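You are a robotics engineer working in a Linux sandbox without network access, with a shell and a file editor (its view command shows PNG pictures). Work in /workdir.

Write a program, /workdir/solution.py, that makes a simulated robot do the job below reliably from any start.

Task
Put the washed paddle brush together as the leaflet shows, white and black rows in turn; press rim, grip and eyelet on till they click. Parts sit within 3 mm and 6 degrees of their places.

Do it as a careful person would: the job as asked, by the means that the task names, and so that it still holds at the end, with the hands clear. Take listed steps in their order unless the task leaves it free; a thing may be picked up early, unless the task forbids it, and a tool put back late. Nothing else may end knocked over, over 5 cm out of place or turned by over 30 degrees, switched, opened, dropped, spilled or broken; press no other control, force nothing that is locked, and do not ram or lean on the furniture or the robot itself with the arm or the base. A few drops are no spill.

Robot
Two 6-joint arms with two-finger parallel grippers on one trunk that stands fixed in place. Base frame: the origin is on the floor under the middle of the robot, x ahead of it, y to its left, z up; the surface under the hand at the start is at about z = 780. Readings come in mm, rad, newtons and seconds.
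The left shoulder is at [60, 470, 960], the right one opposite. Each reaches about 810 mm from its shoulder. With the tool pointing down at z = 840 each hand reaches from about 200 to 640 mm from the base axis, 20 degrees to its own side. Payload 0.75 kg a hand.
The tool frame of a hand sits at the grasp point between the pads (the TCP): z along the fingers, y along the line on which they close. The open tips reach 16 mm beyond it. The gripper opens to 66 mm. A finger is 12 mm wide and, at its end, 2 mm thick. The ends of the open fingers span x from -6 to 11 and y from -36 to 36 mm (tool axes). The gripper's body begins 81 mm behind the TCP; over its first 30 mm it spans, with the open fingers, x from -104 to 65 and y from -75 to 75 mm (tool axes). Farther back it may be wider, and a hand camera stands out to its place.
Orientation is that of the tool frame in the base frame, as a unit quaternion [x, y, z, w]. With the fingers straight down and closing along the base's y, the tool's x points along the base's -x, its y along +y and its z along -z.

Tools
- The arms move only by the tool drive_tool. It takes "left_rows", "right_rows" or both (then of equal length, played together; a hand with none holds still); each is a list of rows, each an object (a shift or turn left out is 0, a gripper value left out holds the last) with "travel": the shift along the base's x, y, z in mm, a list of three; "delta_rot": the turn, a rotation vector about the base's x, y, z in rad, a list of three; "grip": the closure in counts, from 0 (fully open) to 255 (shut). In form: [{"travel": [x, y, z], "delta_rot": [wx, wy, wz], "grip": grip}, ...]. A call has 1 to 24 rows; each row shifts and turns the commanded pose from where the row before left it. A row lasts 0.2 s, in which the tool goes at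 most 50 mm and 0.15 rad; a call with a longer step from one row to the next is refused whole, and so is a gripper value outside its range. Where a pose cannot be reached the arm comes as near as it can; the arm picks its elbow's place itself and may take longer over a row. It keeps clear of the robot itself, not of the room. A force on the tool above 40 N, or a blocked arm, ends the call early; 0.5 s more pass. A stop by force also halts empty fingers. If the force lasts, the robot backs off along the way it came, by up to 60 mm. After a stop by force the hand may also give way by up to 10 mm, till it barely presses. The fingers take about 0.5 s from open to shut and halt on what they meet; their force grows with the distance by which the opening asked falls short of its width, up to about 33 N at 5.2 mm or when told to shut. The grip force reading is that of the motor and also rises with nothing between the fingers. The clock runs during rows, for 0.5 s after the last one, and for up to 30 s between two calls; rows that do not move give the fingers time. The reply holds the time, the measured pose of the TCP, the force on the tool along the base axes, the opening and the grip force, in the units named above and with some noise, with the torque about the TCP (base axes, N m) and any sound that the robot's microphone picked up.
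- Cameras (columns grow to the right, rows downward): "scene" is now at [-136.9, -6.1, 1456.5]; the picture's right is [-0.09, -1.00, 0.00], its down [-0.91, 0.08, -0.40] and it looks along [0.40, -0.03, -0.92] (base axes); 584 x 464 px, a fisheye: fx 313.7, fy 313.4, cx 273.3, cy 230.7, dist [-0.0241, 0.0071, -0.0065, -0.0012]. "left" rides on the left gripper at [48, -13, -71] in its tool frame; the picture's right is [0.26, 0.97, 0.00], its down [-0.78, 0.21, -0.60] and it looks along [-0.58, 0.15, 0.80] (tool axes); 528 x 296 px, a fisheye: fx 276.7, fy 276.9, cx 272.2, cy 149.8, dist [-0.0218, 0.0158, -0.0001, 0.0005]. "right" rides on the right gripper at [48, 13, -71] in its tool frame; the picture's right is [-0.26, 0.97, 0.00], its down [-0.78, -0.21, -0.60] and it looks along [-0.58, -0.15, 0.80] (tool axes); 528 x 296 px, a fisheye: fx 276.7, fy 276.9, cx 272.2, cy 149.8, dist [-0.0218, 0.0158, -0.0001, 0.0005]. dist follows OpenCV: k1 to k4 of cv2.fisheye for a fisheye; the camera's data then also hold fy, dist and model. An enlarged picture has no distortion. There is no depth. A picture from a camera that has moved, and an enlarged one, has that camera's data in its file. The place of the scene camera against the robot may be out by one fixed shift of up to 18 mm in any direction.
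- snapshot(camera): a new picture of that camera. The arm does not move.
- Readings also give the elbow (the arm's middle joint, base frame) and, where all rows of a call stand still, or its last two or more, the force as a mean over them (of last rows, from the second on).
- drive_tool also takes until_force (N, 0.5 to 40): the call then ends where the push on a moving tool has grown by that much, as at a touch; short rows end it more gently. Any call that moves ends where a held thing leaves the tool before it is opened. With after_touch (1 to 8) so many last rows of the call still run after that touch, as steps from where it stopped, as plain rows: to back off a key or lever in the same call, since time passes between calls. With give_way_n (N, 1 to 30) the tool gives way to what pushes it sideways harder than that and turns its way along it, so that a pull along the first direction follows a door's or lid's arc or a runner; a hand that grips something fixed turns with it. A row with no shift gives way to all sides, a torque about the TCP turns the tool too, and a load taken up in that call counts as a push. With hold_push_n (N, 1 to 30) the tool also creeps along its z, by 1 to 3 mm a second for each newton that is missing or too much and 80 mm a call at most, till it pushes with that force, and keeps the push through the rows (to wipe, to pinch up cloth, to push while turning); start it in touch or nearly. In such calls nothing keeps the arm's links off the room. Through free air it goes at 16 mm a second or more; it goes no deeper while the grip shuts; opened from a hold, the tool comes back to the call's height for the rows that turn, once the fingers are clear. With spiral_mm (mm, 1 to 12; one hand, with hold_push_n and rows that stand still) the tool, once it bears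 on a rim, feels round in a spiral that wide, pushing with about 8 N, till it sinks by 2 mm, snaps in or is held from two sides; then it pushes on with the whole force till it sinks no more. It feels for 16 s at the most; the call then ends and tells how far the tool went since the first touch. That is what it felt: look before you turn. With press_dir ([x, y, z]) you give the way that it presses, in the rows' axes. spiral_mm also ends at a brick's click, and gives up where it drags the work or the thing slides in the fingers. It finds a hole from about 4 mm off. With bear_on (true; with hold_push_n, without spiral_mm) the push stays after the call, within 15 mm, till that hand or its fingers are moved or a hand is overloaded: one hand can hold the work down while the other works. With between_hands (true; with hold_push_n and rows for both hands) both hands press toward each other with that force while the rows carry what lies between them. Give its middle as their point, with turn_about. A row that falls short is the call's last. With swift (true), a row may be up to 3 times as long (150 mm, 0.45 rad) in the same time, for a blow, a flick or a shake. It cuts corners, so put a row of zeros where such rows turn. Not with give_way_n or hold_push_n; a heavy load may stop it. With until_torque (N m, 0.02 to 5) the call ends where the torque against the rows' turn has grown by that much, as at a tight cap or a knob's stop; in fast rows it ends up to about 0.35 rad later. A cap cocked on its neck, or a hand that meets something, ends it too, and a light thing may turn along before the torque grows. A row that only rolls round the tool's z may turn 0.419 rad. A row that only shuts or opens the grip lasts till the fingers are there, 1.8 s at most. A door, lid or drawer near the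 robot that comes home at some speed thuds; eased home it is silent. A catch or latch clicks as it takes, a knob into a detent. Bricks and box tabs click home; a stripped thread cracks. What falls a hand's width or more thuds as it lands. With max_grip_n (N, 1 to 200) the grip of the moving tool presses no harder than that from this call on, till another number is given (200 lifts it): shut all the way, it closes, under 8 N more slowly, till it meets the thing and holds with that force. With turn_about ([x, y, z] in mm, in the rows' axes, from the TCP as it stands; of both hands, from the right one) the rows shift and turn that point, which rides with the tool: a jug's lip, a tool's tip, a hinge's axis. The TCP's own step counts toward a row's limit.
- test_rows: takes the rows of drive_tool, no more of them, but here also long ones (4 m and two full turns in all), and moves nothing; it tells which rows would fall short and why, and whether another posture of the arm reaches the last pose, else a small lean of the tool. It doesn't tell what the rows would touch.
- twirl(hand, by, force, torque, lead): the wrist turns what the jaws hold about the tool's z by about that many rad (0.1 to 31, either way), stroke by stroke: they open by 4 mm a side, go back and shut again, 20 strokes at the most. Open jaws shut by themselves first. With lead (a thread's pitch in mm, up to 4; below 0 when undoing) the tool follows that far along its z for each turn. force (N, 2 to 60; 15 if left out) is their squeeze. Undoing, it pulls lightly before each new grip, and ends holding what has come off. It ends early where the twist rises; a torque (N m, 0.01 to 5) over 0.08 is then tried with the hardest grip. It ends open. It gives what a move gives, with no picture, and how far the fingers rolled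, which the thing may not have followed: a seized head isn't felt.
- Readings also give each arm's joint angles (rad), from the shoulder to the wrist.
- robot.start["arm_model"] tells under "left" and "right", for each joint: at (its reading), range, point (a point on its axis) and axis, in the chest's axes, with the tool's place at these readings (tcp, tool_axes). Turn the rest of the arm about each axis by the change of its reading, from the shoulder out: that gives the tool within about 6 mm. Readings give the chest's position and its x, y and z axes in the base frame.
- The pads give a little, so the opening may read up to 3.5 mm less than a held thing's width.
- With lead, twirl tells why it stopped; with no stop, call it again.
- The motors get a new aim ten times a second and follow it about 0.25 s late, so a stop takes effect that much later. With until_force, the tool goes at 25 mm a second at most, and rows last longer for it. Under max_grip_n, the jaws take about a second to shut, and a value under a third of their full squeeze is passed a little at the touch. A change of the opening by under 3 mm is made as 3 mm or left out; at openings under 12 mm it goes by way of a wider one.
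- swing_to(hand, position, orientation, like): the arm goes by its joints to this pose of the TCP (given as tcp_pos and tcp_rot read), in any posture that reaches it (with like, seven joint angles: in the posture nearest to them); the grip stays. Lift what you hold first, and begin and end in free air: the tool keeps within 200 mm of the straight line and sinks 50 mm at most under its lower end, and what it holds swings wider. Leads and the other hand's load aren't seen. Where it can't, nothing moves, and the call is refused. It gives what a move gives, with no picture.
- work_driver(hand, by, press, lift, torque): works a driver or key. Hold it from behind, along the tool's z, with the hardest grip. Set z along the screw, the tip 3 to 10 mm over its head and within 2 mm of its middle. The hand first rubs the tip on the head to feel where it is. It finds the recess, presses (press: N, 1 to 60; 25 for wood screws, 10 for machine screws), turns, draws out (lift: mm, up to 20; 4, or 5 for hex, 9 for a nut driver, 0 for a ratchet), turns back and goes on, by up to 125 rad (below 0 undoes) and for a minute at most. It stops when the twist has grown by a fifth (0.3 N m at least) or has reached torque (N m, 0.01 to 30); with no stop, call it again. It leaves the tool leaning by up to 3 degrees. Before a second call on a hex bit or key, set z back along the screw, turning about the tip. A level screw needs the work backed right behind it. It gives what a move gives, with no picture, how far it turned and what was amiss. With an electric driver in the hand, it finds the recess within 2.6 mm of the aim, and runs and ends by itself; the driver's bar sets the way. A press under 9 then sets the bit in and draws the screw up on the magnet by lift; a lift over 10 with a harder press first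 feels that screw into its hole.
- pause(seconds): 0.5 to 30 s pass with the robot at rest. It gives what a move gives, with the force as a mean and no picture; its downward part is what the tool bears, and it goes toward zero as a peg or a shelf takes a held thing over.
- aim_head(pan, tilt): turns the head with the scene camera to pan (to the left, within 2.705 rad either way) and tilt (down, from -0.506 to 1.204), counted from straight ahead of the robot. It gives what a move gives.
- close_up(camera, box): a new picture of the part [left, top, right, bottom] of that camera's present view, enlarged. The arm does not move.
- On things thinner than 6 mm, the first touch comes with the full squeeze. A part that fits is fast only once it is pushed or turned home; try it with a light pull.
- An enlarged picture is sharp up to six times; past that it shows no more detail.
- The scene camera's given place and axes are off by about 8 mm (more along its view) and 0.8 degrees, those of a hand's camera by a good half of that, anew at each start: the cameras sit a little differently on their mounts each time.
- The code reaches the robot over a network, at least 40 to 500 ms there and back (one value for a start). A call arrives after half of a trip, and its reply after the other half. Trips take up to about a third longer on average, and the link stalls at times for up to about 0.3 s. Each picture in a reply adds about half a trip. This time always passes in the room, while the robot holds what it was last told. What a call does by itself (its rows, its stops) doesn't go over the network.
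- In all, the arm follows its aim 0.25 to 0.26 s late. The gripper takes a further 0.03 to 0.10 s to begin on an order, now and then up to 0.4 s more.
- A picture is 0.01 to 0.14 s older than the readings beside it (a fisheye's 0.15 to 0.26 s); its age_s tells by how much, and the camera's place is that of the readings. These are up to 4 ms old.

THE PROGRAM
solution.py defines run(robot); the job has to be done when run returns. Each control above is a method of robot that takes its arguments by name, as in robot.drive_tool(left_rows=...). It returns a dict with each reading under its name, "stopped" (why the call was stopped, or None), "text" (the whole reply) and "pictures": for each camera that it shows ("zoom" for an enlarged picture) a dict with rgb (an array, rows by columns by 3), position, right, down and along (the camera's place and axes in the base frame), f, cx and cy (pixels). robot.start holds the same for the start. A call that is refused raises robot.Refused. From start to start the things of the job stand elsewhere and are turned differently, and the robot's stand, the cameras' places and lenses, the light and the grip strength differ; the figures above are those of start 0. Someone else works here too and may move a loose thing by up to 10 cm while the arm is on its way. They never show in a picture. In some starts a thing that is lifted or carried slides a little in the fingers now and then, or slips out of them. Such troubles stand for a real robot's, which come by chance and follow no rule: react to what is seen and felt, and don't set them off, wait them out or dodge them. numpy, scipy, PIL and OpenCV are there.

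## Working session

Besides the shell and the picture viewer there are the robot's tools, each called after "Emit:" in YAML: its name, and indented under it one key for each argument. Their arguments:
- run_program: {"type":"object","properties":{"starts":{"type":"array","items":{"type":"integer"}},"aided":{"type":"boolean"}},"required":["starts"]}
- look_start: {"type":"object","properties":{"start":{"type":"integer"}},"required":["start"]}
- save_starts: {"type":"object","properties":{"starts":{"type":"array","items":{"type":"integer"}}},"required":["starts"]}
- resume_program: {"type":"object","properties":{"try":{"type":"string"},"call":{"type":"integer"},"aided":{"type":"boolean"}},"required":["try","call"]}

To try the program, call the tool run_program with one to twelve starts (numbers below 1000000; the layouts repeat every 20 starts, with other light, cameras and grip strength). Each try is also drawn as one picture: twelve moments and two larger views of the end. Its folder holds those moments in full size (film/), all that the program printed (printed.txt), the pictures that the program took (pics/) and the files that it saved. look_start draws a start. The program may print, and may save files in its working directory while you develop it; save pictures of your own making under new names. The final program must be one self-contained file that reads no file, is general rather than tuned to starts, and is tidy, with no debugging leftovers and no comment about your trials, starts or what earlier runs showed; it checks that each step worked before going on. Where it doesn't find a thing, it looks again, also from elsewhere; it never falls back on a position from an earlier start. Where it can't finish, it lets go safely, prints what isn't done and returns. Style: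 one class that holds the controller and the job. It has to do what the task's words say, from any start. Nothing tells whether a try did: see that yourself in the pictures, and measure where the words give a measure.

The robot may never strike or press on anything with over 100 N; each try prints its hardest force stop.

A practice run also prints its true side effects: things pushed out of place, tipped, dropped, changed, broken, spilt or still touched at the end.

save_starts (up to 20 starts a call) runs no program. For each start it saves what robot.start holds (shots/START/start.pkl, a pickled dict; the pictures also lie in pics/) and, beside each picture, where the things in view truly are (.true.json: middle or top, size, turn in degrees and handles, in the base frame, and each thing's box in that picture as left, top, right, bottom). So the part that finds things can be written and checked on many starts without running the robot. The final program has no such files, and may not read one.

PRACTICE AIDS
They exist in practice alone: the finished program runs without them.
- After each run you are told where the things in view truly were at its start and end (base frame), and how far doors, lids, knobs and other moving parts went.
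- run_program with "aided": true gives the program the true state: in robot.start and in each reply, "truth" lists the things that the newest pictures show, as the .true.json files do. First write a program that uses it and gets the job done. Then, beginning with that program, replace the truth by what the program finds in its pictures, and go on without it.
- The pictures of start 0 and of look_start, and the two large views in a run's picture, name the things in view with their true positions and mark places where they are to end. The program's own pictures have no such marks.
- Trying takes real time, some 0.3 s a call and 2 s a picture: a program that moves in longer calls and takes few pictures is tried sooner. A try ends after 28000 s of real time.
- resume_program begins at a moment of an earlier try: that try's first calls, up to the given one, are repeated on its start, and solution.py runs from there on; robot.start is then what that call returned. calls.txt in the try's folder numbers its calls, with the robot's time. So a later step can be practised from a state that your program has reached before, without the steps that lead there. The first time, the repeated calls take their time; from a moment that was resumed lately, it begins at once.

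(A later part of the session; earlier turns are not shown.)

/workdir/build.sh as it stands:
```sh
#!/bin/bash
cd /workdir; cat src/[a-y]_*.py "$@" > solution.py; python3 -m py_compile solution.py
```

```bash
cd /workdir && cat src/e_parts.py src/f_ctl.py
```

```text
# ---------------------------------------------------------------- how the parts are held and where they go

DOWN = frame(pitch=180)
TIP = np.array([0.0, 0.0, 16.0])
ENDS, ALL_ROUND = (0, 180), range(0, 360, 30)
CLICK_TRAVEL = 1.3


def tool_pose(yaw, back, height, lean):
    """The tool with its tips at a height over the origin, set back towards its camera, and leaning away from it."""
    lift = 4 * abs(np.sin(np.radians(lean)))
    return frame(yaw=yaw) @ frame(-back, 0, height + lift) @ DOWN @ frame(pitch=lean) @ frame(*-TIP)


def grasp_table(places, yaws, height, ideal_lean=5):
    """Tool poses in a part's frame, with their widths and costs. A place is x, set-back, width and cost."""
    rows = [(frame(x) @ tool_pose(yaw, back, height, lean), width,
             cost + ((lean - ideal_lean) / (30 if lean > ideal_lean else 22)) ** 2)
            for x, back, width, cost in places for yaw in yaws for lean in range(-40, 41, 10)]
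    poses, widths, costs = map(np.array, zip(*rows))
    return SimpleNamespace(poses=poses, widths=widths, costs=costs)


def make_thing(name, shape, grasps=None, home=None, yaws=ENDS, depth=0.0, presses=None, slack=1.0):
    """A thing on the table. It goes home in the brush's frame at any of the yaws, entering depth above that."""
    return SimpleNamespace(
        name=name, shape=shape, grasps=grasps, presses=presses, depth=depth, slack=slack,
        seats=None if home is None else np.array([home @ frame(yaw=yaw) for yaw in yaws]),
        pose=None, host=None, seat=None, seen_by=None, absent=[],
        shunned=None if grasps is None else np.zeros(len(grasps.costs)))


def make_body():
    places = [(-72, 0, 23, 0), (-25, 0, 58, 1), (30, 0, 58, 3), (-120, 0, 27, 3), (-155, 0, 27, 5)]
    return make_thing("body", body_shape(), grasp_table(places, ENDS, 2))


def make_parts():
    """The parts in the leaflet's order."""
    cushion = make_thing("cushion", cushion_shape(), grasp_table([(0, 15, 50, 0), (0, 33, 50, 2)], ENDS, 4.5),
                         frame(z=4), depth=3)
    rows = [make_thing(f"row {slot + 1}", row_shape(slot % 2 == 0), grasp_table([(0, 0, 34, 0)], (90, -90), 12.5, 12),
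                       frame(SLOTS[slot], 0, 7.5, 90), depth=6.5, slack=2) for slot in (0, 2, 4, 6, 1, 3, 5)]
    rim = make_thing("rim", rim_shape(), grasp_table([(0, 10, 58, 0), (0, 30, 58, 2)], ENDS, 3), frame(z=7),
                     depth=7, presses=grasp_table([(0, 0, 45, 0), (0, 18, 45, 3)], ENDS, 10, 0))
    grip = make_thing("grip", grip_shape(), grasp_table([(0, 0, 15, 0), (0, 18, 15, 1.5)], ENDS, 5.5),
                      frame(GROOVE_X, 0, 6.7), depth=4.3,
                      presses=grasp_table([(0, 0, 0, 0), (0, 12, 0, 3)], ALL_ROUND, 11.7, 0))
    eyelet = make_thing("eyelet", eyelet_shape(), grasp_table([(0, 0, 17.5, 0)], ALL_ROUND, 10.6, 10),
                        frame(HOLE_X, 0, 1), ALL_ROUND, depth=10,
                        presses=grasp_table([(0, 0, 8, 0)], ALL_ROUND, 15.5, 0))
    return [cushion, *rows, rim, grip, eyelet]


def opening_for(width):
    return np.minimum(width + np.where(width < 30, 16, 13), 66)


def corners_of(thing):
    return apply(thing.pose, thing.shape.corners)


def middle_of(thing):
    return corners_of(thing).mean(0)


def radius_of(thing):
    return norm(thing.shape.corners[:, :2] - thing.shape.corners[:, :2].mean(0), axis=1).max()


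def footprint(thing):
    """A thing's outline in the cells of the table's map."""
    return cv2.convexHull((corners_of(thing)[:, 1::-1] - AREA[::-1]).astype(np.int32))


def distance_to(thing, points):
    """How far points are from a thing, up to 10 mm."""
    local, distance = apply(inv(thing.pose), points), np.full(points.shape[:-1], 10.0)
    near = ((local > thing.shape.corners.min(0) - 10) & (local < thing.shape.corners.max(0) + [10, 10, 30])).all(-1)
    solids = thing.shape.solids
    distance[near] = (solids[..., :3] @ local[near].T + solids[..., 3:]).max(1).min(0).clip(max=10)
    return distance


def crowding(poses, widths, obstacles, floor):
    """The cost of having the hand at poses, shut to widths and opened from them, among obstacles on a floor."""
    def placed(points):
        return points @ poses[:, :3, :3].transpose(0, 2, 1) + poses[:, None, :3, 3]

    up, across, outer, side, wide = (values.ravel() for values in np.meshgrid(
        [0, 4, 9, 15, 24, 36], np.linspace(0, 1, 5), [0, 1], [-1, 1], [False, True]))
    gaps = np.where(wide, opening_for(widths)[:, None], widths[:, None])
    fingers = placed(np.stack(np.broadcast_arrays(
        across * (9.9 + 0.548 * up) - 4.9 - 0.37 * up,
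        side * (gaps / 2 + 0.098 * up + outer * (1.7 + 0.351 * up)), 16 - up), -1))
    hand = placed(np.vstack([grid(np.linspace(-104, 65, 8), np.linspace(-75, 75, 7), -81),
                             grid((30, 70), (-30, 0, 30), -62)]))
    room = np.minimum(fingers[..., 2].min(1) - floor + 2, hand[..., 2].min(1) - floor - 10)
    for thing in obstacles:
        room = np.minimum(room, np.minimum(distance_to(thing, fingers).min(1), 2 * distance_to(thing, hand).min(1) - 12))
    heights = hand[..., 2] - floor
    overhang = (hand[..., 0] - 0.7 * heights).max(1) - poses[:, 0, 3]
    cost = 6 * np.exp(-room.clip(min=-3) / 1.5) + 0.05 * (48 - heights.min(1)).clip(min=0)
    return np.where(room > -3, cost + 0.02 * (overhang - 30).clip(min=0), np.inf)


# ---------------------------------------------------------------- the controller and the job

CRUISE = 78.0
MOVE_COST = 3.0

# Tolerances of a move and spreads of a look: three shifts in mm and three turns in rad.
FINE = np.array([0.3, 0.3, 1.6, 0.022, 0.022, 0.008])
MEDIUM = np.array([0.7, 0.7, 0.7, 0.025, 0.025, 0.015])
ROUGH = np.array([3.0, 3.0, 6.0, 0.09, 0.09, 0.07])
LOOSE = np.array([4.0, 4.0, 2.0, 0.02, 0.02, 0.03])
NEAR = np.array([1.8, 1.8, 0.7, 0.008, 0.008, 0.015])
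IN_HAND = np.array([1.2, 1.2, 1.0, 0.025, 0.025, 0.02])
SLID = np.array([3.0, 3.0, 3.0, 0.12, 0.12, 0.1])


class Trouble(Exception):
    """A step did not work. If a thing was missed, the trouble names it."""

    def __init__(self, message, missing=None):
        super().__init__(message)
        self.missing = missing


class BrushAssembler:
    def __init__(self, robot):
        self.robot, self.reply = robot, robot.start
        self.arms = [make_arm(robot.start, name) for name in ("left", "right")]
        self.body, self.rack, self.parts = make_body(), make_thing("rack", rack_shape()), make_parts()
        self.clicks = 0
        self.scene_shift = None
        self.bare = None

    @property
    def things(self):
        """All that lies about: the parts that are fitted have become one with the body."""
        return [thing for thing in (self.body, self.rack, *self.parts) if thing.pose is not None]

    def move_thing(self, thing, pose):
        thing.pose = pose
        for other in self.things:
            if other.host is thing:
                other.pose = pose @ other.seat

    def neighbours(self, thing, margin):
        return [other for other in self.things if other is not thing and
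                norm(middle_of(other) - middle_of(thing)) < radius_of(other) + radius_of(thing) + margin]

    # ------------------------------------------------------------ readings and moves

    def call(self, control, **arguments):
        """Uses a control, keeping its readings and counting the clicks that it hears."""
        reply = getattr(self.robot, control)(**arguments)
        if "left_tcp_pos" in reply:
            self.reply = reply
        heard = [line for line in reply["text"].splitlines() if line.startswith("heard")]
        self.clicks += any("snap" in line or "click" in line for line in heard)
        return reply

    def joints(self, arm):
        return np.array(self.reply[arm.name + "_joint angles"])[JOINTS] * arm.signs

    def gap(self, arm):
        return self.reply[arm.name + "_finger_gap"]

    def pose(self, arm):
        """Where the fingers are, with the joints' learnt bias."""
        q = self.joints(arm)
        pose = forward(arm, q + arm.bias)
        pose[:3, 3] += self.reply[arm.name + "_tcp_pos"] - forward(arm, q)[:3, 3]
        return pose

    def set_aim(self, arm, aim):
        """Commands these joint angles exactly."""
        pose = forward(arm, aim)
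        self.call("swing_to", hand=arm.name, position=pose[:3, 3].tolist(),
                  orientation=Rotation.from_matrix(pose[:3, :3]).as_quat().tolist(),
                  like=np.insert(aim * arm.signs, 2, 0).tolist())
        arm.aim = self.joints(arm) if self.reply["stopped"] else aim

    def drive(self, arm, aims, gap=None):
        """Plays a series of commanded joint angles. False if the call was stopped."""
        rows, last = [], forward(arm, arm.aim)
        shut = {} if gap is None else {"grip": int(np.clip(round(255 - gap * 3.86), 0, 255))}
        for aim in aims:
            pose = forward(arm, aim)
            step = pose_error(last, pose)
            count = int(max(norm(step[:3]) / 49, norm(step[3:]) / 0.148)) + 1
            rows += [{"travel": (step[:3] / count).tolist(), "delta_rot": (step[3:] / count).tolist(), **shut}] * count
            last = pose
        for first in range(0, len(rows), 24):
            self.call("drive_tool", **{arm.name + "_rows": rows[first:first + 24]})
            if self.reply["stopped"]:
                arm.aim = self.joints(arm)
                return False
        arm.aim = aims[-1]
        return True

    def path_aims(self, arm, goals, stride):
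        """The commands for straight moves, and the joint angles at their end."""
        q, aims = self.joints(arm), []
        for goal in goals:
            for point in straight_path(arm, q, goal, stride):
                heading = np.clip((point - q) / 0.001, -1, 1)
                if not aims:
                    aims.append(command(arm, q, 0.8 * heading))
                aims.append(command(arm, point, heading))
                q = point
        return aims

    def solve(self, arm, pose):
        q = inverse(arm, pose)
        if q is None:
            raise Trouble("a pose is out of reach")
        return q - arm.bias

    def travel(self, arm, *poses, stride=42, gap=None):
        """Straight moves through free air."""
        if not self.drive(arm, self.path_aims(arm, [self.solve(arm, pose) for pose in poses], stride), gap):
            raise Trouble("a move was stopped: " + self.reply["stopped"])

    def come_to_rest(self, arm, goal, used):
        """Backs the used joints off and runs them up to the goal, while the others stay."""
        still = command(arm, self.joints(arm), 0)
        self.set_aim(arm, np.where(used, command(arm, goal - APPROACH * RUN_UP, -APPROACH), still))
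        self.set_aim(arm, np.where(used, command(arm, goal, APPROACH) + arm.lead, still))
        arm.lead = np.clip(arm.lead + 0.25 * used * (goal - self.joints(arm)), -0.008, 0.008)

    def arrive(self, arm, pose):
        """Comes down onto a pose with all joints."""
        goal = self.solve(arm, pose)
        if not self.drive(arm, self.path_aims(arm, [goal - APPROACH * RUN_UP], 10)):
            raise Trouble("a move was stopped: " + self.reply["stopped"])
        self.set_aim(arm, command(arm, goal, APPROACH) + arm.lead)

    def settle(self, arm, goal, point, tolerance, hover=0.0, tries=12):
        """Brings a point of the tool onto its place in the goal, or so far above that the shoulder alone drops it there."""
        for attempt in range(tries + 1):
            q, pose = self.joints(arm), self.pose(arm) @ frame(*point)
            slopes, error = jacobian(arm, q + arm.bias, pose[:3, 3]), pose_error(pose, goal @ frame(*point))
            if hover:
                slant = slopes[:, 1] / slopes[2, 1] * (np.arange(6) != 2)
                slopes, error = slopes - np.outer(slant, slopes[2]), error - slant * error[2]
                error[2] += hover
            error, slopes = error / tolerance, slopes / tolerance[:, None]
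            if norm(error) < 1.3 + 0.08 * attempt or attempt == tries:
                return attempt
            step, used = joint_step(slopes, error)
            self.come_to_rest(arm, q + step, used)

    def sink(self, arm, height, point):
        """Lowers a point of the tool to a height by the shoulder alone, which only presses lightly if it is blocked."""
        q, place = self.joints(arm), apply(self.pose(arm), point)
        shoulder, elbow = np.eye(6)[1:3]
        step = shoulder * (height - place[2]) / jacobian(arm, q + arm.bias, place)[2, 1]
        self.drive(arm, [command(arm, q + step * share, shoulder + brace * elbow) + shoulder * arm.lead
                         for share, brace in ((0.2, 0), (0.4, 0), (0.6, 0), (0.8, 0.4), (1, 0.7), (1, 0.7))])

    def press(self, arm, force, point):
        """Pushes straight down at a point of the tool, with the joints wound up in proportion."""
        q = self.joints(arm)
        slopes = jacobian(arm, q + arm.bias, apply(self.pose(arm), point))
        wind = -force * slopes[2] / STIFFNESS
        return self.drive(arm, [command(arm, q + wind * share, np.clip(wind / 0.01, -1, 1))
                                for share in (0.2, 0.4, 0.6, 0.8, 1, 1)])

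    def relax(self, arm):
        self.drive(arm, [command(arm, self.joints(arm), 0)] * 2)

    def set_gap(self, arm, gap):
        self.drive(arm, [command(arm, self.joints(arm), 0)], gap)

    def within_reach(self, arm, pose, height):
        """The pose raised to a height, and drawn towards the shoulder as far as the arm needs it."""
        pose = raised(pose, max(height - pose[2, 3], 0))
        inwards = frame(*unit((arm.shoulder - pose[:3, 3]) * [1, 1, 0]) * 5)
        for _ in range(12):
            if inverse(arm, pose) is not None:
                break
            pose = inwards @ pose
        return pose

    def rise(self, arm, height):
        """Straight up, slowly at first."""
        start = self.pose(arm)
        self.travel(arm, self.within_reach(arm, start, start[2, 3] + min(height, 12)), stride=4)
        if height > 12:
            self.travel(arm, self.within_reach(arm, start, start[2, 3] + height), stride=15)

    def go_to(self, arm, pose, gap=None):
        """To a pose by way of the cruising height, once the other arm is out of the way."""
        for other in self.arms:
            if other is not arm:
                self.park(other)
        self.cruise(arm, pose, gap)

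    def cruise(self, arm, pose, gap=None):
        start, height = self.pose(arm), TABLE + CRUISE
        up = [self.within_reach(arm, start, height)] if start[2, 3] < height - 10 else []
        over = [self.within_reach(arm, pose, height)] if pose[2, 3] < height - 10 else []
        arm.parked = False
        self.travel(arm, *up, *over, pose, stride=30 if arm.held else 42, gap=gap)

    def park(self, arm):
        if not arm.parked:
            pose = frame(280, np.copysign(450, arm.shoulder[1]), TABLE + 220) @ DOWN
            if arm.aim is not None:
                self.cruise(arm, pose)
            self.set_aim(arm, inverse(arm, pose))
            arm.parked = True

    # ------------------------------------------------------------ seeing with the hands

    def close_up(self, camera, lens, points):
        """An enlarged picture round points given in the camera's axes."""
        limit = np.array(lens["rgb"].shape[1::-1])
        where = fisheye_pixels(lens, points).clip(0, limit)
        low, high = np.maximum(where.min(0) - 10, 0), np.minimum(where.max(0) + 10, limit)
        reply = self.call("close_up", camera=camera, box=[int(value) for value in (*low, *high)])
        return make_view(reply["pictures"]["zoom"])

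    def calibrate(self, arm):
        """Finds where the camera truly sits from its picture of the open fingers."""
        fingers, prior = finger_shape(self.gap(arm)), inv(arm.given_mount)
        view = self.close_up(arm.name, arm.lens, apply(prior, fingers.edges[:, :3] * [1.5, 1.2, 1.3]))
        spread = np.array([5, 5, 5, 0.008, 0.008, 0.008])
        fit = max((fit_edges(view, fingers, prior, prior, spread, [], 5.0) for _ in range(3)),
                  key=lambda fit: fit.match)
        arm.mount = inv(fit.pose)
        return fit.match > 0.7

    def shoot(self, arm, thing, margin, within=np.inf):
        """A close-up of a thing, or of what of it lies within a distance of the tool."""
        tool = self.pose(arm)
        if arm.held:
            arm.held.pose = tool @ arm.in_hand
        points = apply(thing.pose, thing.shape.edges[::2, :3])
        distance = norm(points - tool[:3, 3], axis=1)
        points = np.vstack([points[distance < max(within, distance.min() + 30)] + shift
                            for shift in grid((-margin, margin), (-margin, margin), 0)])
        if arm.held and within < np.inf:
            points = np.vstack([points, corners_of(arm.held)])
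        camera = tool @ arm.mount
        points = apply(inv(camera), points)
        seen = in_picture(arm.lens, points, -15)
        view = self.close_up(arm.name, arm.lens, points[seen] if seen.any() else points)
        view.pose = camera
        return view

    def screens(self, arm, view, thing):
        """What may hide a thing from a hand's camera, as solids in the camera's axes."""
        solids = [moved(inv(arm.mount), finger_shape(self.gap(arm)).solids, 0.6)]
        if thing is not arm.held:
            solids += [moved(inv(view.pose) @ other.pose, other.shape.solids, 0.4) for other in self.neighbours(thing, 40)
                       if other is arm.held or (other.host or other).seen_by is arm and other is not thing.host]
        return np.vstack(solids)

    def fit(self, arm, view, thing, spread, prior=None):
        """Fits a thing in a hand's picture near where it is thought to be."""
        shape, prior = thing.shape, thing.pose if prior is None else prior
        if thing is arm.held and shape.colour == "red":
            shape = squashed(shape, (self.gap(arm) + 0.4) / (2 * shape.corners[:, 1].max()))
        fit = locate(view, shape, inv(view.pose) @ prior, spread, self.screens(arm, view, thing))
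        fit.pose = view.pose @ fit.pose
        return fit

    def look(self, arm, thing, spread, within=np.inf):
        """Corrects the pose of a thing that has been sighted, and of what the hand holds."""
        view = self.shoot(arm, thing, spread[0] + 2, within)
        if arm.held:
            self.check_held(arm, view)
        fit = self.fit(arm, view, thing, spread)
        if fit.share > 0.07:
            if fit.match < 0.42:
                raise Trouble(f"the {thing.name} is not where it was")
            self.move_thing(thing, fit.pose)
        return view

    def holding(self, arm):
        return arm.held is not None and self.gap(arm) > arm.width - 5

    def check_held(self, arm, view=None):
        """Measures how the part sits between the fingers, in case it has slid."""
        part = arm.held
        if not self.holding(arm):
            raise Trouble(f"the {part.name} has left the fingers")
        fit = view and self.fit(arm, view, part, IN_HAND)
        if not fit or fit.match < arm.held_match - 0.12 or fit.share < 0.2:
            view = self.shoot(arm, part, 6)
            fit = max((self.fit(arm, view, part, spread) for spread in (IN_HAND, SLID)),
                      key=lambda fit: fit.match - 0.01 * norm(offset(part.pose, fit.pose)[:3]))
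            arm.held_match = fit.match
        if fit.match < 0.35:
            raise Trouble(f"the {part.name} sits askew in the fingers")
        part.pose, arm.in_hand = fit.pose, inv(self.pose(arm)) @ fit.pose

    def vantage(self, arm, thing, tool, height, reach):
        """A pose near the tool's next one from which the camera sees most of a thing and of the ground round it."""
        points = apply(thing.pose, thing.shape.edges[:, :3])[::len(thing.shape.edges) // 60]
        points += np.c_[RANDOM.uniform(-reach, reach, (len(points), 2)) * 0.6, np.zeros(len(points))]
        solids = finger_shape(self.gap(arm) if arm.held else 66).solids
        attitudes = [(0, tool[:3, :3])]
        if arm.held:
            solids = np.vstack([solids, moved(arm.in_hand, arm.held.shape.solids)])
        else:
            attitudes += [(0.1, tool_pose(yaw_of(tool), 0, 0, lean)[:3, :3]) for lean in (5, 25)]
        options = []
        for (cost, attitude), yaw, x, y, z in product(attitudes, range(-135, 181, 45), (-30, 10, 50, 110),
                                                      (0, -65, 65), (0, 40)):
            axes = spin(2, np.radians(yaw)) @ attitude
            tips = apply(frame(*middle_of(thing)[:2], TABLE + height, yaw_of(axes)), (x, y, z))
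            options.append((cost + abs(yaw) / 200 + abs(y) / 200 + (z + abs(x - 10)) / 120, compose(tips - axes @ TIP, axes)))
        costs, poses = map(np.array, zip(*options))
        costs = costs + 0.3 * strain(arm, poses) + 0.01 * (poses[:, 0, 3] - points[:, 0].max()).clip(min=0)
        best = np.inf, None
        for index in np.argsort(costs):
            if costs[index] >= best[0]:
                break
            local = apply(inv(poses[index]), points)
            seen = in_picture(arm.lens, apply(inv(arm.mount), local), 5) & ~hidden(local, arm.mount[:3, 3], solids)
            best = min(best, (costs[index] + 8 * (1 - seen.mean()), index))
        if best[1] is None:
            raise Trouble(f"the {thing.name} is too far to be looked at", thing)
        return poses[best[1]]

    def search(self, arm, view, thing, reach):
        """The best fit of a thing that lies in any way within reach of where it is thought to be."""
        centre, screens = np.r_[middle_of(thing)[:2], corners_of(thing)[:, 2].min()], self.screens(arm, view, thing)
        levels = (0,) if thing.seen_by is arm and thing.shape.colour else (-27, -13, 0, 8)
        found = [option for level in levels for option in
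                 candidates(view, thing.shape, centre + [0, 0, level], reach, screens)]
        found.sort(key=lambda option: -option[0])
        fits = [self.fit(arm, view, thing, ROUGH, like(thing.shape, pose, thing.pose)) for _, pose in found[:3]]
        return max(fits, key=lambda fit: fit.match * min(fit.share / 0.2, 1))

    def sight(self, arm, thing, tool):
        """Goes and finds a thing with the hand's camera; if it is not there, looks for it from higher up."""
        for height, reach in ((62, 40), (170, 130), (62, 25)):
            self.go_to(arm, self.vantage(arm, thing, tool, height, reach), None if arm.held else 66)
            view = self.shoot(arm, thing, reach)
            fit = self.search(arm, view, thing, reach)
            if fit.match > 0.55 and fit.share > 0.15:
                self.adopt(arm, view, thing, fit.pose)
                if reach < 100:
                    return
            elif reach != 40:
                break
        raise Trouble(f"the {thing.name} was not found", thing)

    def adopt(self, arm, view, thing, pose):
        """Takes over a sighting, with what it tells about the arm, the scene camera and the things close by."""
        others = [other for other in self.neighbours(thing, 15) if other is not arm.held and not other.host]
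        shift = apply(pose, thing.shape.corners).mean(0) - middle_of(thing)
        self.move_thing(thing, pose)
        thing.seen_by = arm
        for other in [] if arm.held else others:
            prior = frame(*shift) @ other.pose if norm(shift) < 45 else other.pose
            fit = self.fit(arm, view, other, ROUGH * [2, 2, 1, 1, 1, 1], prior)
            if fit.match > 0.6 and fit.share > 0.25:
                self.move_thing(other, fit.pose)
                other.seen_by = arm
        if thing in (self.body, self.rack) and tilt_of(pose) < 9:
            change = self.learn_bias(arm, pose)
            for other in (thing, *others):
                self.move_thing(other, change @ other.pose)
            shift += apply(change, pose[:3, 3]) - pose[:3, 3]
        if self.scene_shift is None and norm(shift[:2]) < 45:
            self.scene_shift = shift * [1, 1, 0]
            for other in self.things:
                if other.seen_by is None and not other.host:
                    self.move_thing(other, frame(*self.scene_shift) @ other.pose)

    def learn_bias(self, arm, seen):
        """Kalman step on the joints' bias from a thing that lies flat on the table. Gives the change of what is seen."""
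        slopes = jacobian(arm, self.joints(arm) + arm.bias, seen[:3, 3])
        cov = arm.bias_cov + np.diag((0.25 * BIAS_SPREAD) ** 2)
        gain = cov @ slopes.T @ inv(slopes @ cov @ slopes.T + np.diag(np.square([25, 25, 2, 0.005, 0.005, 0.05])))
        before = self.pose(arm)
        arm.bias = arm.bias + gain @ pose_error(seen, on_table(seen))
        arm.bias_cov = cov - gain @ slopes @ cov
        return self.pose(arm) @ inv(before)
```

```bash
cd /workdir && cat src/g_job.py dev/debug.py dev/show.py dev/t4.py
```

```text
    # ------------------------------------------------------------ the view from the head

    def overview(self):
        """The whole table as one sharp picture, seen straight down from the scene camera."""
        for arm in self.arms:
            self.park(arm)
        self.call("aim_head", pan=0.0, tilt=0.8)
        lens = self.call("snapshot", camera="scene")["pictures"]["scene"]
        into = inv(camera_pose(lens))
        return mosaic([self.close_up("scene", lens, apply(into, grid((x, x + 350), (y, y + 350), TABLE)))
                       for x in (AREA[0], AREA[0] + 350) for y in AREA[1] + np.array([0, 350, 700])])

    def survey(self, things):
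        self.overview()

    # ------------------------------------------------------------ planning

    def free_spots(self, thing):
        """Poses on the bare table with room for a thing and for the fingers."""
        yaws = range(0, thing.shape.period or 1, 15)
        turned = np.array([frame(yaw=yaw) for yaw in yaws])
        places = grid(AREA[0] + np.arange(0, 600, 16), AREA[1] + np.arange(0, 1050, 16), TABLE)
        room = self.bare.copy()
        for other in self.things:
            if other is not thing and not other.host:
                cv2.fillConvexPoly(room, footprint(other), 0)
        room = cv2.distanceTransform(room, cv2.DIST_L2, 5)
        places = places[room[tuple((places[:, :2] - AREA).astype(int).T)] > 25]
        spots = np.tile(turned, (len(places), 1, 1))
        spots[:, :3, 3] = np.repeat(places, len(turned), 0)
        rim = thing.shape.edges[:, :3][::len(thing.shape.edges) // 60]
        cells = rim @ spots[:, :2, :3].transpose(0, 2, 1) + spots[:, None, :2, 3] - AREA
        clear = sample(room, cells[..., ::-1], cv2.BORDER_CONSTANT).min(1)
        return spots[clear > 20], 2 * np.exp(-(clear[clear > 20] - 20) / 8)

    def reach_costs(self, poses):
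        return np.array([strain(arm, poses) for arm in self.arms])

    def table_costs(self, thing):
        """Free spots, and the cost of holding a thing there by arm, spot and grasp."""
        (spots, tightness), grasps = self.free_spots(thing), thing.grasps
        costs = grasps.costs + crowding(grasps.poses, grasps.widths, [], 0)
        return spots, costs + tightness[:, None] + self.reach_costs(spots[:, None] @ grasps.poses)

    def seat_costs(self, part, body_poses):
        """The cost of setting a part in, by arm, pose of the body, seat and grasp."""
        brush, costs = SimpleNamespace(shape=self.body.shape, pose=np.eye(4)), []
        for seat in part.seats:
            poses = seat @ part.grasps.poses
            facing = 0 if part.name[:3] in ("row", "rim", "eye") else poses[:, 0, 0] < 0
            costs.append(facing + crowding(raised(poses, 1), part.grasps.widths, [brush], 0)
                         + self.reach_costs(body_poses[:, None] @ poses))
        return part.grasps.costs + np.stack(costs, 2)

    def supply(self, thing, ferry=True):
        """By arm and grasp, the least cost of getting a thing into the hand, and the first move to that end.

        A move is an arm, a grasp, and the spot where the thing is set down to be taken anew, if any.
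        """
        grasps, floor = thing.grasps, min(TABLE, corners_of(thing)[:, 2].min())
        poses = thing.pose @ grasps.poses
        leans = np.degrees(np.arccos(-poses[:, 2, 2].clip(-1, 1)))
        direct = (crowding(poses, grasps.widths, self.neighbours(thing, 120), floor) + (leans / 40) ** 2
                  + np.where(leans < 55, thing.shunned, np.inf) + self.reach_costs(poses))
        ferried = np.full(direct.shape, np.inf)
        if ferry and not thing.host:
            spots, there = self.table_costs(thing)
            bring = direct[:, None] + there
            onward = bring.min((0, 2))[:, None] + MOVE_COST + there - grasps.costs
            ferried = onward.min(1, initial=np.inf)

        def first_move(side, index):
            if direct[side, index] <= ferried[side, index]:
                return self.arms[side], index, None
            spot = onward[side, :, index].argmin()
            side, index = np.unravel_index(bring[:, spot].argmin(), direct.shape)
            return self.arms[side], index, spots[spot]

        return np.minimum(direct, ferried), first_move

    def plan(self, thing, goal_costs):
        """The cost of getting a thing to a goal that costs so much by arm and grasp, and the first move."""
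        for ferry in (False, True):
            costs, first_move = self.supply(thing, ferry)
            total = costs + goal_costs
            if total.min() < MOVE_COST + 2:
                break
        return total.min(), first_move(*np.unravel_index(total.argmin(), total.shape))

    def work_spot(self, parts):
        """Where the body lies best for these parts, the first of which can't wait. None if it may stay."""
        spots, there = self.table_costs(self.body)
        moving = MOVE_COST + (self.supply(self.body)[0][:, None] + there).min((0, 2))
        keep = np.argsort(moving)[:min(np.isfinite(moving).sum(), 4000)]
        spots, total = np.concatenate([[self.body.pose], spots[keep]]), np.r_[0, moving[keep]]
        for part in parts:
            costs = (self.supply(part)[0][:, None, None] + self.seat_costs(part, spots)).min((0, 2, 3))
            total += np.minimum(costs, 1000 if part is parts[0] else 25)
            keep = np.argsort(total)[:1500]
            spots, total = spots[keep], total[keep]
        return None if np.allclose(spots[0], self.body.pose) else spots[0]

    # ------------------------------------------------------------ picking up and setting down

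    def take(self, thing, goal_costs):
        """Picks a thing up for a goal, ferrying it first if need be. Gives the arm, or None if there is no way."""
        guide, looked = thing.host or thing, []
        for _ in range(8):
            cost, (arm, index, spot) = self.plan(thing, goal_costs())
            if cost > 40:
                if thing.host or thing.seen_by:
                    return None
                arm = min(self.arms, key=lambda arm: norm(middle_of(thing) - arm.shoulder))
                self.sight(arm, guide, on_table(thing.pose) @ tool_pose(0, 0, 0, 10))
            elif looked[-1:] != [arm.name]:
                self.sight(arm, guide, thing.pose @ thing.grasps.poses[index])
                looked.append(arm.name)
            else:
                self.pick(arm, thing, index)
                if spot is None:
                    arm.index = index
                    return arm
                self.put(arm, spot)
                looked = []
        raise Trouble(f"no grasp for the {thing.name} was found")

    def pick(self, arm, thing, index):
        guide, grasp, width = thing.host or thing, thing.grasps.poses[index], thing.grasps.widths[index]
        similar = norm(thing.grasps.poses[:, :3, 1] - grasp[:3, 1], axis=1) < 0.3
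        thing.shunned = thing.shunned + similar * 0.5 + (np.arange(len(similar)) == index)
        above = max(corners_of(thing)[:, 2].max() - apply(thing.pose @ grasp, TIP)[2], 0) + 7

        self.go_to(arm, self.within_reach(arm, thing.pose @ grasp, (thing.pose @ grasp)[2, 3] + above + 25),
                   opening_for(width))
        self.look(arm, guide, LOOSE, 130)
        self.travel(arm, raised(thing.pose @ grasp, above), stride=15)
        self.look(arm, guide, NEAR, 130)
        self.arrive(arm, raised(thing.pose @ grasp, 0.5))
        for _ in range(3):
            self.settle(arm, thing.pose @ grasp, TIP, MEDIUM, tries=5)
            self.look(arm, guide, NEAR, 130)
            miss = offset(thing.pose @ grasp @ frame(*TIP), self.pose(arm) @ frame(*TIP))[:3]
            if norm(miss) < 1.6:
                break
        if norm(miss) > 3:
            raise Trouble(f"the fingers do not get down to the {thing.name}")

        in_hand = inv(self.pose(arm)) @ thing.pose
        self.set_gap(arm, 0)
        if not width - 5 < self.gap(arm) < width + 2:
            self.set_gap(arm, opening_for(width))
            thing.host = None
            raise Trouble(f"the fingers did not close on the {thing.name}")
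        arm.held, arm.in_hand, arm.width, arm.origin = thing, in_hand, width, (thing.host, thing.seat, thing.pose)
        thing.host, thing.shunned = None, thing.shunned * 0.5
        self.rise(arm, 42)
        self.check_held(arm)

    def let_go(self, arm):
        thing = arm.held
        thing.pose, thing.seen_by = self.pose(arm) @ arm.in_hand, arm
        arm.held = None
        self.set_gap(arm, opening_for(arm.width))
        self.rise(arm, 30)

    def put(self, arm, spot):
        """Sets what the hand holds down on the table."""
        self.go_to(arm, self.within_reach(arm, spot @ inv(arm.in_hand), (spot @ inv(arm.in_hand))[2, 3] + 30))
        self.check_held(arm)
        goal = spot @ inv(arm.in_hand)
        self.arrive(arm, raised(goal, 7))
        height = apply(goal, TIP)[2]
        for depth in (2, 6, 10):
            self.sink(arm, height - depth, TIP)
            if apply(self.pose(arm), TIP)[2] > height - depth + 2:
                break
        self.let_go(arm)

    def insert(self, arm, host, seat):
        """Sets what the hand holds into a seat of the body or the rack, and lets go of it there."""
        part = arm.held

        def goal(height):
            return raised(host.pose @ seat, height) @ inv(arm.in_hand)

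        def height_now():
            return offset(host.pose @ seat, self.pose(arm) @ arm.in_hand)[2]

        self.sight(arm, host, goal(0))
        self.go_to(arm, self.within_reach(arm, goal(0), goal(30)[2, 3]))
        self.look(arm, host, LOOSE, 180)
        self.travel(arm, goal(19), stride=8)
        self.look(arm, host, NEAR, 180)
        rest = CLICK_TRAVEL if part.presses else 0
        for attempt in range(5):
            dither = frame(*RANDOM.normal(0, 0.25 * attempt, 2))
            self.arrive(arm, goal(part.depth + 4))
            self.look(arm, host, NEAR, 180)
            for tolerance in (2, 1):
                self.settle(arm, dither @ goal(part.depth - 0.5), arm.in_hand[:3, 3],
                            FINE * np.r_[np.full(2, max(tolerance, part.slack)), 1, 1, 1, part.slack], 3.5)
                if tolerance > part.slack:
                    self.look(arm, host, NEAR, 180)
            self.sink(arm, (host.pose @ seat)[2, 3] + rest - 2, arm.in_hand[:3, 3])
            if not self.holding(arm) or height_now() < rest + 0.6 * (part.depth - rest):
                return self.let_go(arm)
            self.rise(arm, part.depth + 6 - height_now())
        raise Trouble(f"the {part.name} does not go in")

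    # ------------------------------------------------------------ the job

    def seat_error(self, arm, part):
        """Looks at a part that has been let go: its nearest seat, and how far it is from that."""
        view = self.look(arm, self.body, NEAR * [1.3, 1.3, 1, 1, 1, 1], 180)
        seat = min(part.seats, key=lambda seat: norm(offset(self.body.pose @ seat, part.pose)[3:]))
        prior = raised(self.body.pose @ seat, CLICK_TRAVEL if part.presses else 0)
        fit = self.fit(arm, view, part, np.array([1.5, 1.5, 1.5, 0.04, 0.04, 0.02]), prior)
        part.pose = fit.pose
        return seat, offset(prior, fit.pose), fit.match

    def press_home(self, arm, part, seat):
        """Presses on a part with the fingertips, harder each time, till it clicks."""
        poses = self.body.pose @ seat @ part.presses.poses
        turned = norm(poses[:, :3, 0] - self.pose(arm)[:3, 0], axis=1)
        brush = SimpleNamespace(shape=self.body.shape, pose=self.body.pose)
        index = np.argmin(part.presses.costs + strain(arm, poses) + turned
                          + crowding(poses, part.presses.widths, [brush], TABLE))

        def goal(height):
            return raised(self.body.pose @ seat @ part.presses.poses[index], CLICK_TRAVEL + height)

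        clicks = self.clicks
        self.travel(arm, goal(28), stride=20, gap=part.presses.widths[index])
        self.look(arm, self.body, NEAR, 180)
        self.arrive(arm, goal(4))
        self.look(arm, self.body, NEAR, 180)
        self.settle(arm, goal(0), TIP, MEDIUM * [1, 1, 2.5, 1, 1, 2], 3.5)
        self.sink(arm, apply(goal(-3), TIP)[2], TIP)
        for force in (14, 21, 27, 32, 36):
            if self.clicks > clicks:
                break
            self.press(arm, force, TIP)
        self.relax(arm)
        self.rise(arm, 30)

    def move_body(self, spot):
        """Takes the body to a spot, after clearing away what lies on it."""
        if self.body.seen_by is None:
            arm = min(self.arms, key=lambda arm: norm(middle_of(self.body) - arm.shoulder))
            self.sight(arm, self.body, self.body.pose @ tool_pose(90, 0, 0, 10))
        for part in self.parts:
            if not part.host and distance_to(self.body, apply(part.pose, part.shape.edges[:, :3])).min() < 2.5:
                arm = self.take(part, lambda: self.table_costs(part)[1].min(1, initial=np.inf))
                if arm:
                    spots, costs = self.table_costs(part)
                    self.put(arm, spots[costs[self.arms.index(arm), :, arm.index].argmin()])
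                    return
        grasps = self.body.grasps
        arm = self.take(self.body, lambda: grasps.costs + crowding(grasps.poses, grasps.widths, [], 0)
                        + self.reach_costs(spot @ grasps.poses))
        if arm is None:
            raise Trouble("the body cannot be moved")
        self.put(arm, spot)
        return True

    def arrange(self):
        for _ in range(4):
            spot = self.work_spot(self.parts)
            if spot is None or self.move_body(spot):
                return

    def fit_part(self, part):
        """One try at putting a part into the brush. True once it is in."""
        def goal_costs():
            return self.seat_costs(part, self.body.pose[None])[:, 0]

        arm = next((arm for arm in self.arms if arm.held is part), None)
        arm = arm or self.take(part, lambda: goal_costs().min(1))
        if arm is None:
            self.arrange()
            return False
        clicks = self.clicks
        self.insert(arm, self.body, part.seats[goal_costs()[self.arms.index(arm), :, arm.index].argmin()])
        for _ in range(3):
            seat, error, match = self.seat_error(arm, part)
            if part.presses and self.clicks > clicks or not part.presses and (
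                    norm(error[:2]) < 2 and error[2] < 0.55 * part.depth and match > 0.3):
                self.body.shape = joined(self.body.shape, part.shape, seat, part.shape.colour is not None)
                return True
            if not part.presses or norm(error[:2]) > 2 or error[2] > 2:
                break
            self.press_home(arm, part, seat)
        raise Trouble(f"the {part.name} is not in its place")

    def recover(self, trouble):
        """Gets the hands clear after a trouble, and looks for what is missing."""
        for arm in self.arms:
            arm.lead[:] = 0
            if arm.parked:
                continue
            if arm.held and not self.holding(arm):
                arm.held.pose = on_table(self.pose(arm) @ arm.in_hand)
                arm.held.seen_by, arm.held = None, None
            self.relax(arm)
            if self.pose(arm)[2, 3] < TABLE + CRUISE - 20:
                self.rise(arm, 25)
            if arm.held and (trouble.missing or arm.held is self.body):
                self.put_back(arm)
        if trouble.missing:
            trouble.missing.absent.append(middle_of(trouble.missing))
            self.survey([trouble.missing])

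    def put_back(self, arm):
        part, (host, seat, pose) = arm.held, arm.origin
        if host:
            self.insert(arm, host, seat)
            part.host, part.pose = host, host.pose @ seat
        else:
            self.put(arm, pose)

    def persist(self, step, tries):
        """Repeats a step till it says that it is done, recovering from what goes wrong."""
        trouble = None
        for _ in range(tries):
            try:
                if trouble:
                    self.recover(trouble)
                trouble = None
                if step():
                    return
            except Trouble as new:
                trouble = new
                self.note(new)
        raise trouble or Trouble("it cannot be reached")

    def note(self, trouble):
        print(f"{self.reply['time_s']:.0f} s: {trouble}")

    def assemble(self):
        for arm in self.arms:
            self.park(arm)
        for arm in self.arms:
            self.persist(lambda: self.calibrate(arm), 3)
        self.survey([self.body, self.rack, *(part for part in self.parts if part.name[:3] != "row")])
        while self.parts:
            if self.parts[0].name == "row 1":
                self.persist(lambda: self.arrange() or True, 6)
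            self.persist(lambda: self.fit_part(self.parts[0]), 8)
            self.parts.pop(0)
        for arm in self.arms:
            self.park(arm)

import pickle as _pk, sys as _sys, traceback as _tb, time as _time
np.set_printoptions(suppress=True,linewidth=170,precision=1)
def fmt(o):return np.r_[o[:3],np.degrees(o[3:])]
def xyw(T):return '(%.0f %.0f %.0f y%.0f t%.0f)'%(*T[:3,3],yaw_of(T),tilt_of(T))
KEYS=(('brush body','body',frame(60.5)),('cushion','cushion',frame()),('brush rim','rim',frame()),('handle grip','grip',frame()),('eyelet','eyelet',frame()),('drying rack','rack',frame()))
class Dbg(BrushAssembler):
    def __init__(s,robot):
        s.log=open('log.txt','w');s.nview=0;s.nfit=0;s.fits=[];s.ncall=0;s.truth={};s.nsurvey=0;s.settles=[];s.shapes={}
        super().__init__(robot)
    def say(s,*a):print('%.0f'%s.reply['time_s'],*a,file=s.log,flush=True)
    def note(s,t):s.say('TROUBLE',t,'call',s.ncall);super().note(t)
    def call(s,c,**k):
        r=super().call(c,**k);s.ncall+=1
        for t in r.get('truth',[]):s.truth[t['name'] if 'row' not in t['name'] and 'hairb' not in t['name'] else (t['name'],round(t['centre'][1]/20))]=t
        extra=[l for l in r['text'].split('\n') if l.startswith('heard')]
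        if extra or r['stopped']:s.say('   !',_sys._getframe(2).f_code.co_name,r['stopped'],extra)
        return r
    def close_up(s,*a):
        v=super().close_up(*a);s.nview+=1;v.n=s.nview;cv2.imwrite('view%03d.jpg'%v.n,v.rgb[...,::-1],[1,95]);return v
    def settle(s,arm,goal,point,tol,hover=0.,**k):
        n=super().settle(arm,goal,point,tol,hover,**k);s.settles.append(n);s.say('   settle',n,fmt(pose_error(s.pose(arm)@frame(*point),goal@frame(*point))));return n
    def fit(s,arm,view,thing,spread,prior=None):
        global locate
        L=locate;got=[]
        def spy(*a,**kw):
            f=L(*a,**kw);got.append((a,f.pose.copy()));return f
        locate=spy
        try:fit=super().fit(arm,view,thing,spread,prior)
        finally:locate=L
        (v,sh,pr,sp,scr),T=got[-1];s.nfit+=1
        s.say('   fit',s.nfit,_sys._getframe(1).f_code.co_name[:5],thing.name,'%.2f %.2f'%(fit.match,fit.share),fmt(offset(thing.pose,fit.pose)))
        s.fits.append(dict(n=s.nfit,view=view.n,name=thing.name,f=v.f,centre=v.centre,cam=v.pose,shape=sh,prior=pr,spread=sp,screens=scr.astype('f4'),pose=T,match=fit.match))
        return fit
    def pick(s,arm,thing,i):
        G=thing.grasps.poses[i];s.say('PICK',arm.name,thing.name,xyw(thing.pose),'grasp',i,'lean',i%9*10-40,'stretch %.0f'%postures(arm,thing.pose@G)[1],'call',s.ncall)
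        super().pick(arm,thing,i);s.say(' held',s.gap(arm),fmt(offset(inv(G),arm.in_hand)))
    def put(s,arm,spot):
        t=arm.held;s.say('PUT',t.name,xyw(spot));super().put(arm,spot);s.say(' put',fmt(offset(spot,t.pose)))
    def insert(s,arm,host,seat):
        s.say('INSERT',arm.held.name,xyw(host.pose),'stretch %.0f'%postures(arm,host.pose@seat@inv(arm.in_hand))[1],'call',s.ncall);s.target=host,seat;super().insert(arm,host,seat)
    def sink(s,arm,h,p):
        super().sink(arm,h,p);who=_sys._getframe(1).f_code.co_name
        s.say(' sunk',who,fmt(offset(s.target[0].pose@s.target[1],s.pose(arm)@arm.in_hand)) if who=='insert' else '%.1f'%(apply(s.pose(arm),p)[2]-h),s.reply[arm.name+'_ft_force'][2])
    def press(s,arm,f,p):
        a=apply(s.pose(arm),p);super().press(arm,f,p);s.say(' press',f,apply(s.pose(arm),p)-a,s.reply[arm.name+'_ft_force'])
    def seat_error(s,arm,part):
        r=super().seat_error(arm,part);s.say(' seat',part.name,fmt(r[1]),'%.2f'%r[2]);return r
    def work_spot(s,parts):
        t=_time.time();r=super().work_spot(parts);s.say('SPOT',None if r is None else xyw(r),'%.0fs'%(_time.time()-t));return r
    def overview(s):
        v=super().overview();s.nsurvey+=1;cv2.imwrite('over%d.png'%s.nsurvey,v.rgb[...,::-1].round().astype('u1'));_pk.dump((v.f,v.centre,v.pose,s.truth),open('over%d.pkl'%s.nsurvey,'wb'));return v
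    def dump(s):_pk.dump((None,s.fits),open('dump.pkl','wb'))
def from_truth(s,things,truth,noise):
    P={}
    for t in truth:
        if 'foot_top_z' not in t:continue
        T=frame(t['centre'][0],t['centre'][1],TABLE,t['yaw'])
        for key,name,loc in KEYS:
            if key in t['name']:P[name]=frame(*noise)@T@loc
        if 'board' in t['name']:board=t['centre']
    for t in things:
        if t.name in P:t.pose=P[t.name];t.seen_by=None
    if s.rack in things:
        for r,x in zip([p for p in s.parts if p.name[:3]=='row'],RACK_SLOTS):r.host=s.rack;r.seat=frame(x,0,11,90);r.pose=s.rack.pose@r.seat
    if s.bare is None:
        s.bare=np.zeros(AREA_SIZE,'u1');X,Y=np.mgrid[:700,:1050]+AREA[:,None,None];x,y=board[:2]
        s.bare[(X>x-178)&(X<x+160)&(Y>y-115)&(Y<440)&~((abs(X-x)<125)&(abs(Y-y)<85))]=1
        for t in truth:
            if 'hairbrush' in t['name']:s.bare[(abs(X-t['centre'][0])<120)&(abs(Y-t['centre'][1])<40)]=0
class Aided(Dbg):
    def survey(s,things):
        s.overview();from_truth(s,things,s.truth.values(),(8,-10) if s.scene_shift is None else (0,0));s.say('SURVEY',[t.name+xyw(t.pose) for t in things])
def run(robot):
    b=(Aided if 'truth' in robot.start else Dbg)(robot)
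    try:b.assemble();print('done',np.mean(b.settles).round(1))
    except Exception: b.say(_tb.format_exc());print(_tb.format_exc()[-160:])
    b.dump()
import sys
from lib import *
def getfit(run,fits,n):
    d=[f for f in fits if f['n']==n][0];rgb=cv2.imread('/workdir/runs/%s/view%03d.jpg'%(run,d['view']))[...,::-1]
    v=make_view(dict(rgb=rgb,f=d['f'],cx=d['centre'][0],cy=d['centre'][1],position=d['cam'][:3,3],right=d['cam'][:3,0],down=d['cam'][:3,1],along=d['cam'][:3,2]));return v,d
if __name__=='__main__':
    run,cols,sc=sys.argv[1],int(sys.argv[2]),float(sys.argv[3]);moves,fits=pickle.load(open(f'/workdir/runs/{run}/dump.pkl','rb'));ims=[]
    for n in sys.argv[4:]:
        v,d=getfit(run,fits,int(n.rstrip('cp')));ims.append(draw(v,d['shape'],d['prior'] if 'p' in n else d['pose'],d['screens'],sc,'%s %s %.2f'%(n,d['name'],d['match']),'c' in n))
    save(ims,cols)
import sys,json,time,pickle,io
exec(open('solution.py').read())
class R:pass
for n in map(int,sys.argv[1:]):
    r=R();r.start=pickle.load(open(f'shots/{n}/start.pkl','rb'));b=BrushAssembler(r)
    truth=[x for c in('scene','left','right') for x in json.load(open(f'shots/{n}/pics/000_{c}.true.json'))['things']]
    if n==3:truth.append(dict(name='board',centre=[380,-185],yaw=0,foot_top_z=0))
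    if n==11:truth.append(dict(name='eyelet',centre=[560,-300],yaw=0,foot_top_z=0))
    from_truth(b,[b.body,b.rack,*b.parts],truth,(0,0));out=[]
    for t in truth:
        for key,name,loc in KEYS:
            if key in t['name'] and t['foot_top_z']:
                th=[x for x in b.things if x.name==name][0];th.pose[2,3]=t['centre'][2]-th.shape.height/2 if name not in('body','rack') else 780
    for p in list(b.parts):
        for k in range(2):
            if p.name=='row 1' and not k or k:
                t=time.time();sp=b.work_spot(b.parts);out.append('[%s %.0fs]'%(None if sp is None else xyw(sp),time.time()-t))
                if sp is not None:b.body.pose=sp
            c,(arm,i,spot)=b.plan(p,b.seat_costs(p,b.body.pose[None])[:,0].min(1))
            if c<=40:break
        out.append('%s:%.0f%s%d%s'%(p.name[:3].replace('row','r'),c,arm.name[0],i%9*10-40,'' if spot is None else '>%d,%d'%tuple(spot[:2,3])))
        b.body.shape=joined(b.body.shape,p.shape,p.seats[0],p.shape.colour is not None);b.parts.pop(0)
    print(n,*out,flush=True)
```

```bash
cd /workdir && ./build.sh dev/debug.py && cat dev/lib.py | head -90 && ls runs | tail -5
```

```text
import pickle,sys,glob,time
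for f in sorted(glob.glob('/workdir/src/[a-d]_*.py')): exec(compile(open(f).read(),f,'exec'))
from scipy.optimize import least_squares
np.set_printoptions(suppress=True,linewidth=160,precision=2)
def load(run,name):
    z,r=pickle.load(open(f'/workdir/runs/{run}/{name}.pkl','rb'));v=make_view(z);v.r=r;v.name=name;v.run=run
    if 'left_tcp_pos' in r:
        v.hand=min(('left','right'),key=lambda h:norm(np.array(r[h+'_tcp_pos'])-z['position']))
        v.tool=compose(r[v.hand+'_tcp_pos'],Rotation.from_quat(r[v.hand+'_tcp_rot']).as_matrix());v.gap=r[v.hand+'_finger_gap']
    return v
_cal={}
def fingers(v):
    key=(v.run,v.hand)
    if key not in _cal:
        try:u=load(v.run,f'fin_{v.hand}0')
        except FileNotFoundError:u=None
        if u is None:_cal[key]=(inv(v.pose)@v.tool,5)
        else:
            T=inv(u.pose)@u.tool
            f=fit_edges(u,finger_shape(u.gap),T,T,np.array([5,5,5,.01,.01,.01]),np.zeros((0,6,4)),5)
            print('cal',key,inv(f.pose)[:3,3],round(f.match,2));_cal[key]=(f.pose,1)
    T,g=_cal[key];return moved(T,finger_shape(v.gap).solids,g)
def bright(rgb):return np.clip(255*(rgb/np.percentile(rgb,99.5))**.8,0,255).astype('u1')
def draw(v,shape,T,screens,s=1,txt='',crop=False):
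    p=edge_profiles(v,shape,T,screens,14,.5);im=bright(v.rgb);o=np.zeros(2)
    if crop and p is not None:
        lo,hi=p.where.min(0),p.where.max(0);w=int(min(528,(hi-lo).max()+30));o=np.clip(((lo+hi-w)/2).astype(int),0,528-w)
        im=im[o[1]:o[1]+w,o[0]:o[0]+w];s=s*528/w
    im=cv2.resize(im,None,fx=s,fy=s,interpolation=cv2.INTER_CUBIC if s>1 else cv2.INTER_AREA)
    if p is not None:
        sh,w=nearest_edges(p,.5,1.)
        for u,a,b in zip(p.where-o,sh,w):
            x,y=np.round((u+.5)*s-1).astype(int)
            if 0<=x<im.shape[1] and 0<=y<im.shape[0]:im[y:y+2,x:x+2]=(0,255,0) if abs(a)<1.2 and b>.3 else (0,128,255)
    cv2.putText(im,txt,(3,14),0,.5,(255,255,0),1)
    return im
def save(ims,cols,name='v/a.png'):
    h=max(i.shape[0] for i in ims);w=max(i.shape[1] for i in ims)
    W=np.zeros((h*((len(ims)+cols-1)//cols),w*cols,3),'u1')
    for k,i in enumerate(ims):W[h*(k//cols):h*(k//cols)+i.shape[0],w*(k%cols):w*(k%cols)+i.shape[1]]=i
    cv2.imwrite('/workdir/'+name,W[...,::-1])
def bundle(views,model,par,free,widths):
    par=dict(par)
    for wd in widths:
        sh=model(par);obs=[]
        for v in views:
            p=edge_profiles(v,sh,v.T,v.scr,int(6*wd)+4,.5);s,w=nearest_edges(p,.5,wd);obs.append((p,s,w*p.trust))
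        D=[]
        for k in free:
            q=dict(par);q[k]+=1e-3;D.append((model(q).edges-sh.edges)[:,:3]/1e-3)
        D=np.array(D);n=len(free);J=[];r=[];W=[]
        for k,(p,s,w) in enumerate(obs):
            j=np.zeros((len(s),n+6*len(views)));j[:,:n]=(D[:,p.index]*p.jacobian[:,:3]).sum(2).T;j[:,n+6*k:][:,:6]=p.jacobian
            J.append(j);r.append(s);W.append(w)
        J=np.vstack(J);r=np.concatenate(r);W=np.concatenate(W);x=np.zeros(J.shape[1])
        L=np.diag(np.r_[np.full(n,1.),np.tile([.01,.01,.01,100,100,100],len(views))])
        for it in range(8):
            w=W/(1+((r-J@x)/(.6*wd))**2)**2;x=np.linalg.solve((J.T*w)@J+L,(J.T*w)@r)
        for k,d in zip(free,x):par[k]+=d
        for k,v in enumerate(views):v.T=nudge(v.T,x[n+6*k:][:6])
    print('res',np.median(np.abs(r-J@x)).round(2),{k:round(float(par[k]),2) for k in free})
    return par
def truth(run):
    t=pickle.load(open(f'/workdir/runs/{run}/truth.pkl','rb'));return t
def rectify(v,Tco,z,x0,x1,y0,y1,s):
    X,Y=np.meshgrid(np.arange(x0,x1,1/s),np.arange(y1,y0,-1/s))
    im=sample(bright(v.rgb),pixels(v,apply(Tco,np.stack([X,Y,X*0+z],-1))))
    for x in range(int(np.ceil(x0/5))*5,int(x1),5):
        u=int(round((x-x0)*s));cv2.line(im,(u,0),(u,12 if x%10 else 24),(255,255,0),1)
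        if x%10==0:cv2.putText(im,str(x),(u+2,24),0,0.4,(255,255,0),1)
    for y in range(int(np.ceil(y0/5))*5,int(y1),5):
        u=int(round((y1-y)*s));cv2.line(im,(0,u),(12 if y%10 else 24,u),(255,255,0),1)
        if y%10==0:cv2.putText(im,str(y),(12,u-2),0,0.4,(255,255,0),1)
    return im
import json
def true_pose(start,name):
    for c in['scene','left','right']:
        for x in json.load(open(f'/workdir/shots/{start}/pics/000_{c}.true.json'))['things']:
            if name in x['name']:return frame(x['centre'][0],x['centre'][1],x['foot_top_z'][0],x['yaw'])
def gather(names,thing,local,shape,spread=np.array([12,12,7,.04,.04,.07]),doubt=2):
    V=[]
    for run,ns in names.items():
        for n in ns.split():
            v=load(run,n);v.scr=fingers(v);T0=inv(v.pose)@true_pose(int(run.split('start')[1]),thing)@local;t=time.time()
            T=fit_colour(v,shape,T0,spread,v.scr);f=fit_edges(v,shape,T,T0,spread,v.scr,doubt);v.T=f.pose;v.T0=T0;v.Tc=T;v.match=f.match
            o=offset(T0,v.T);print(run[-2:],n,o[:3].round(1),np.degrees(o[3:]).round(1),'colour off',offset(v.T,T)[:3].round(1),round(f.match,2),round(f.share,2),round(time.time()-t,2));V.append(v)
    return V
014_start3
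015_start3
016_start3
017_start15
018_start15
```

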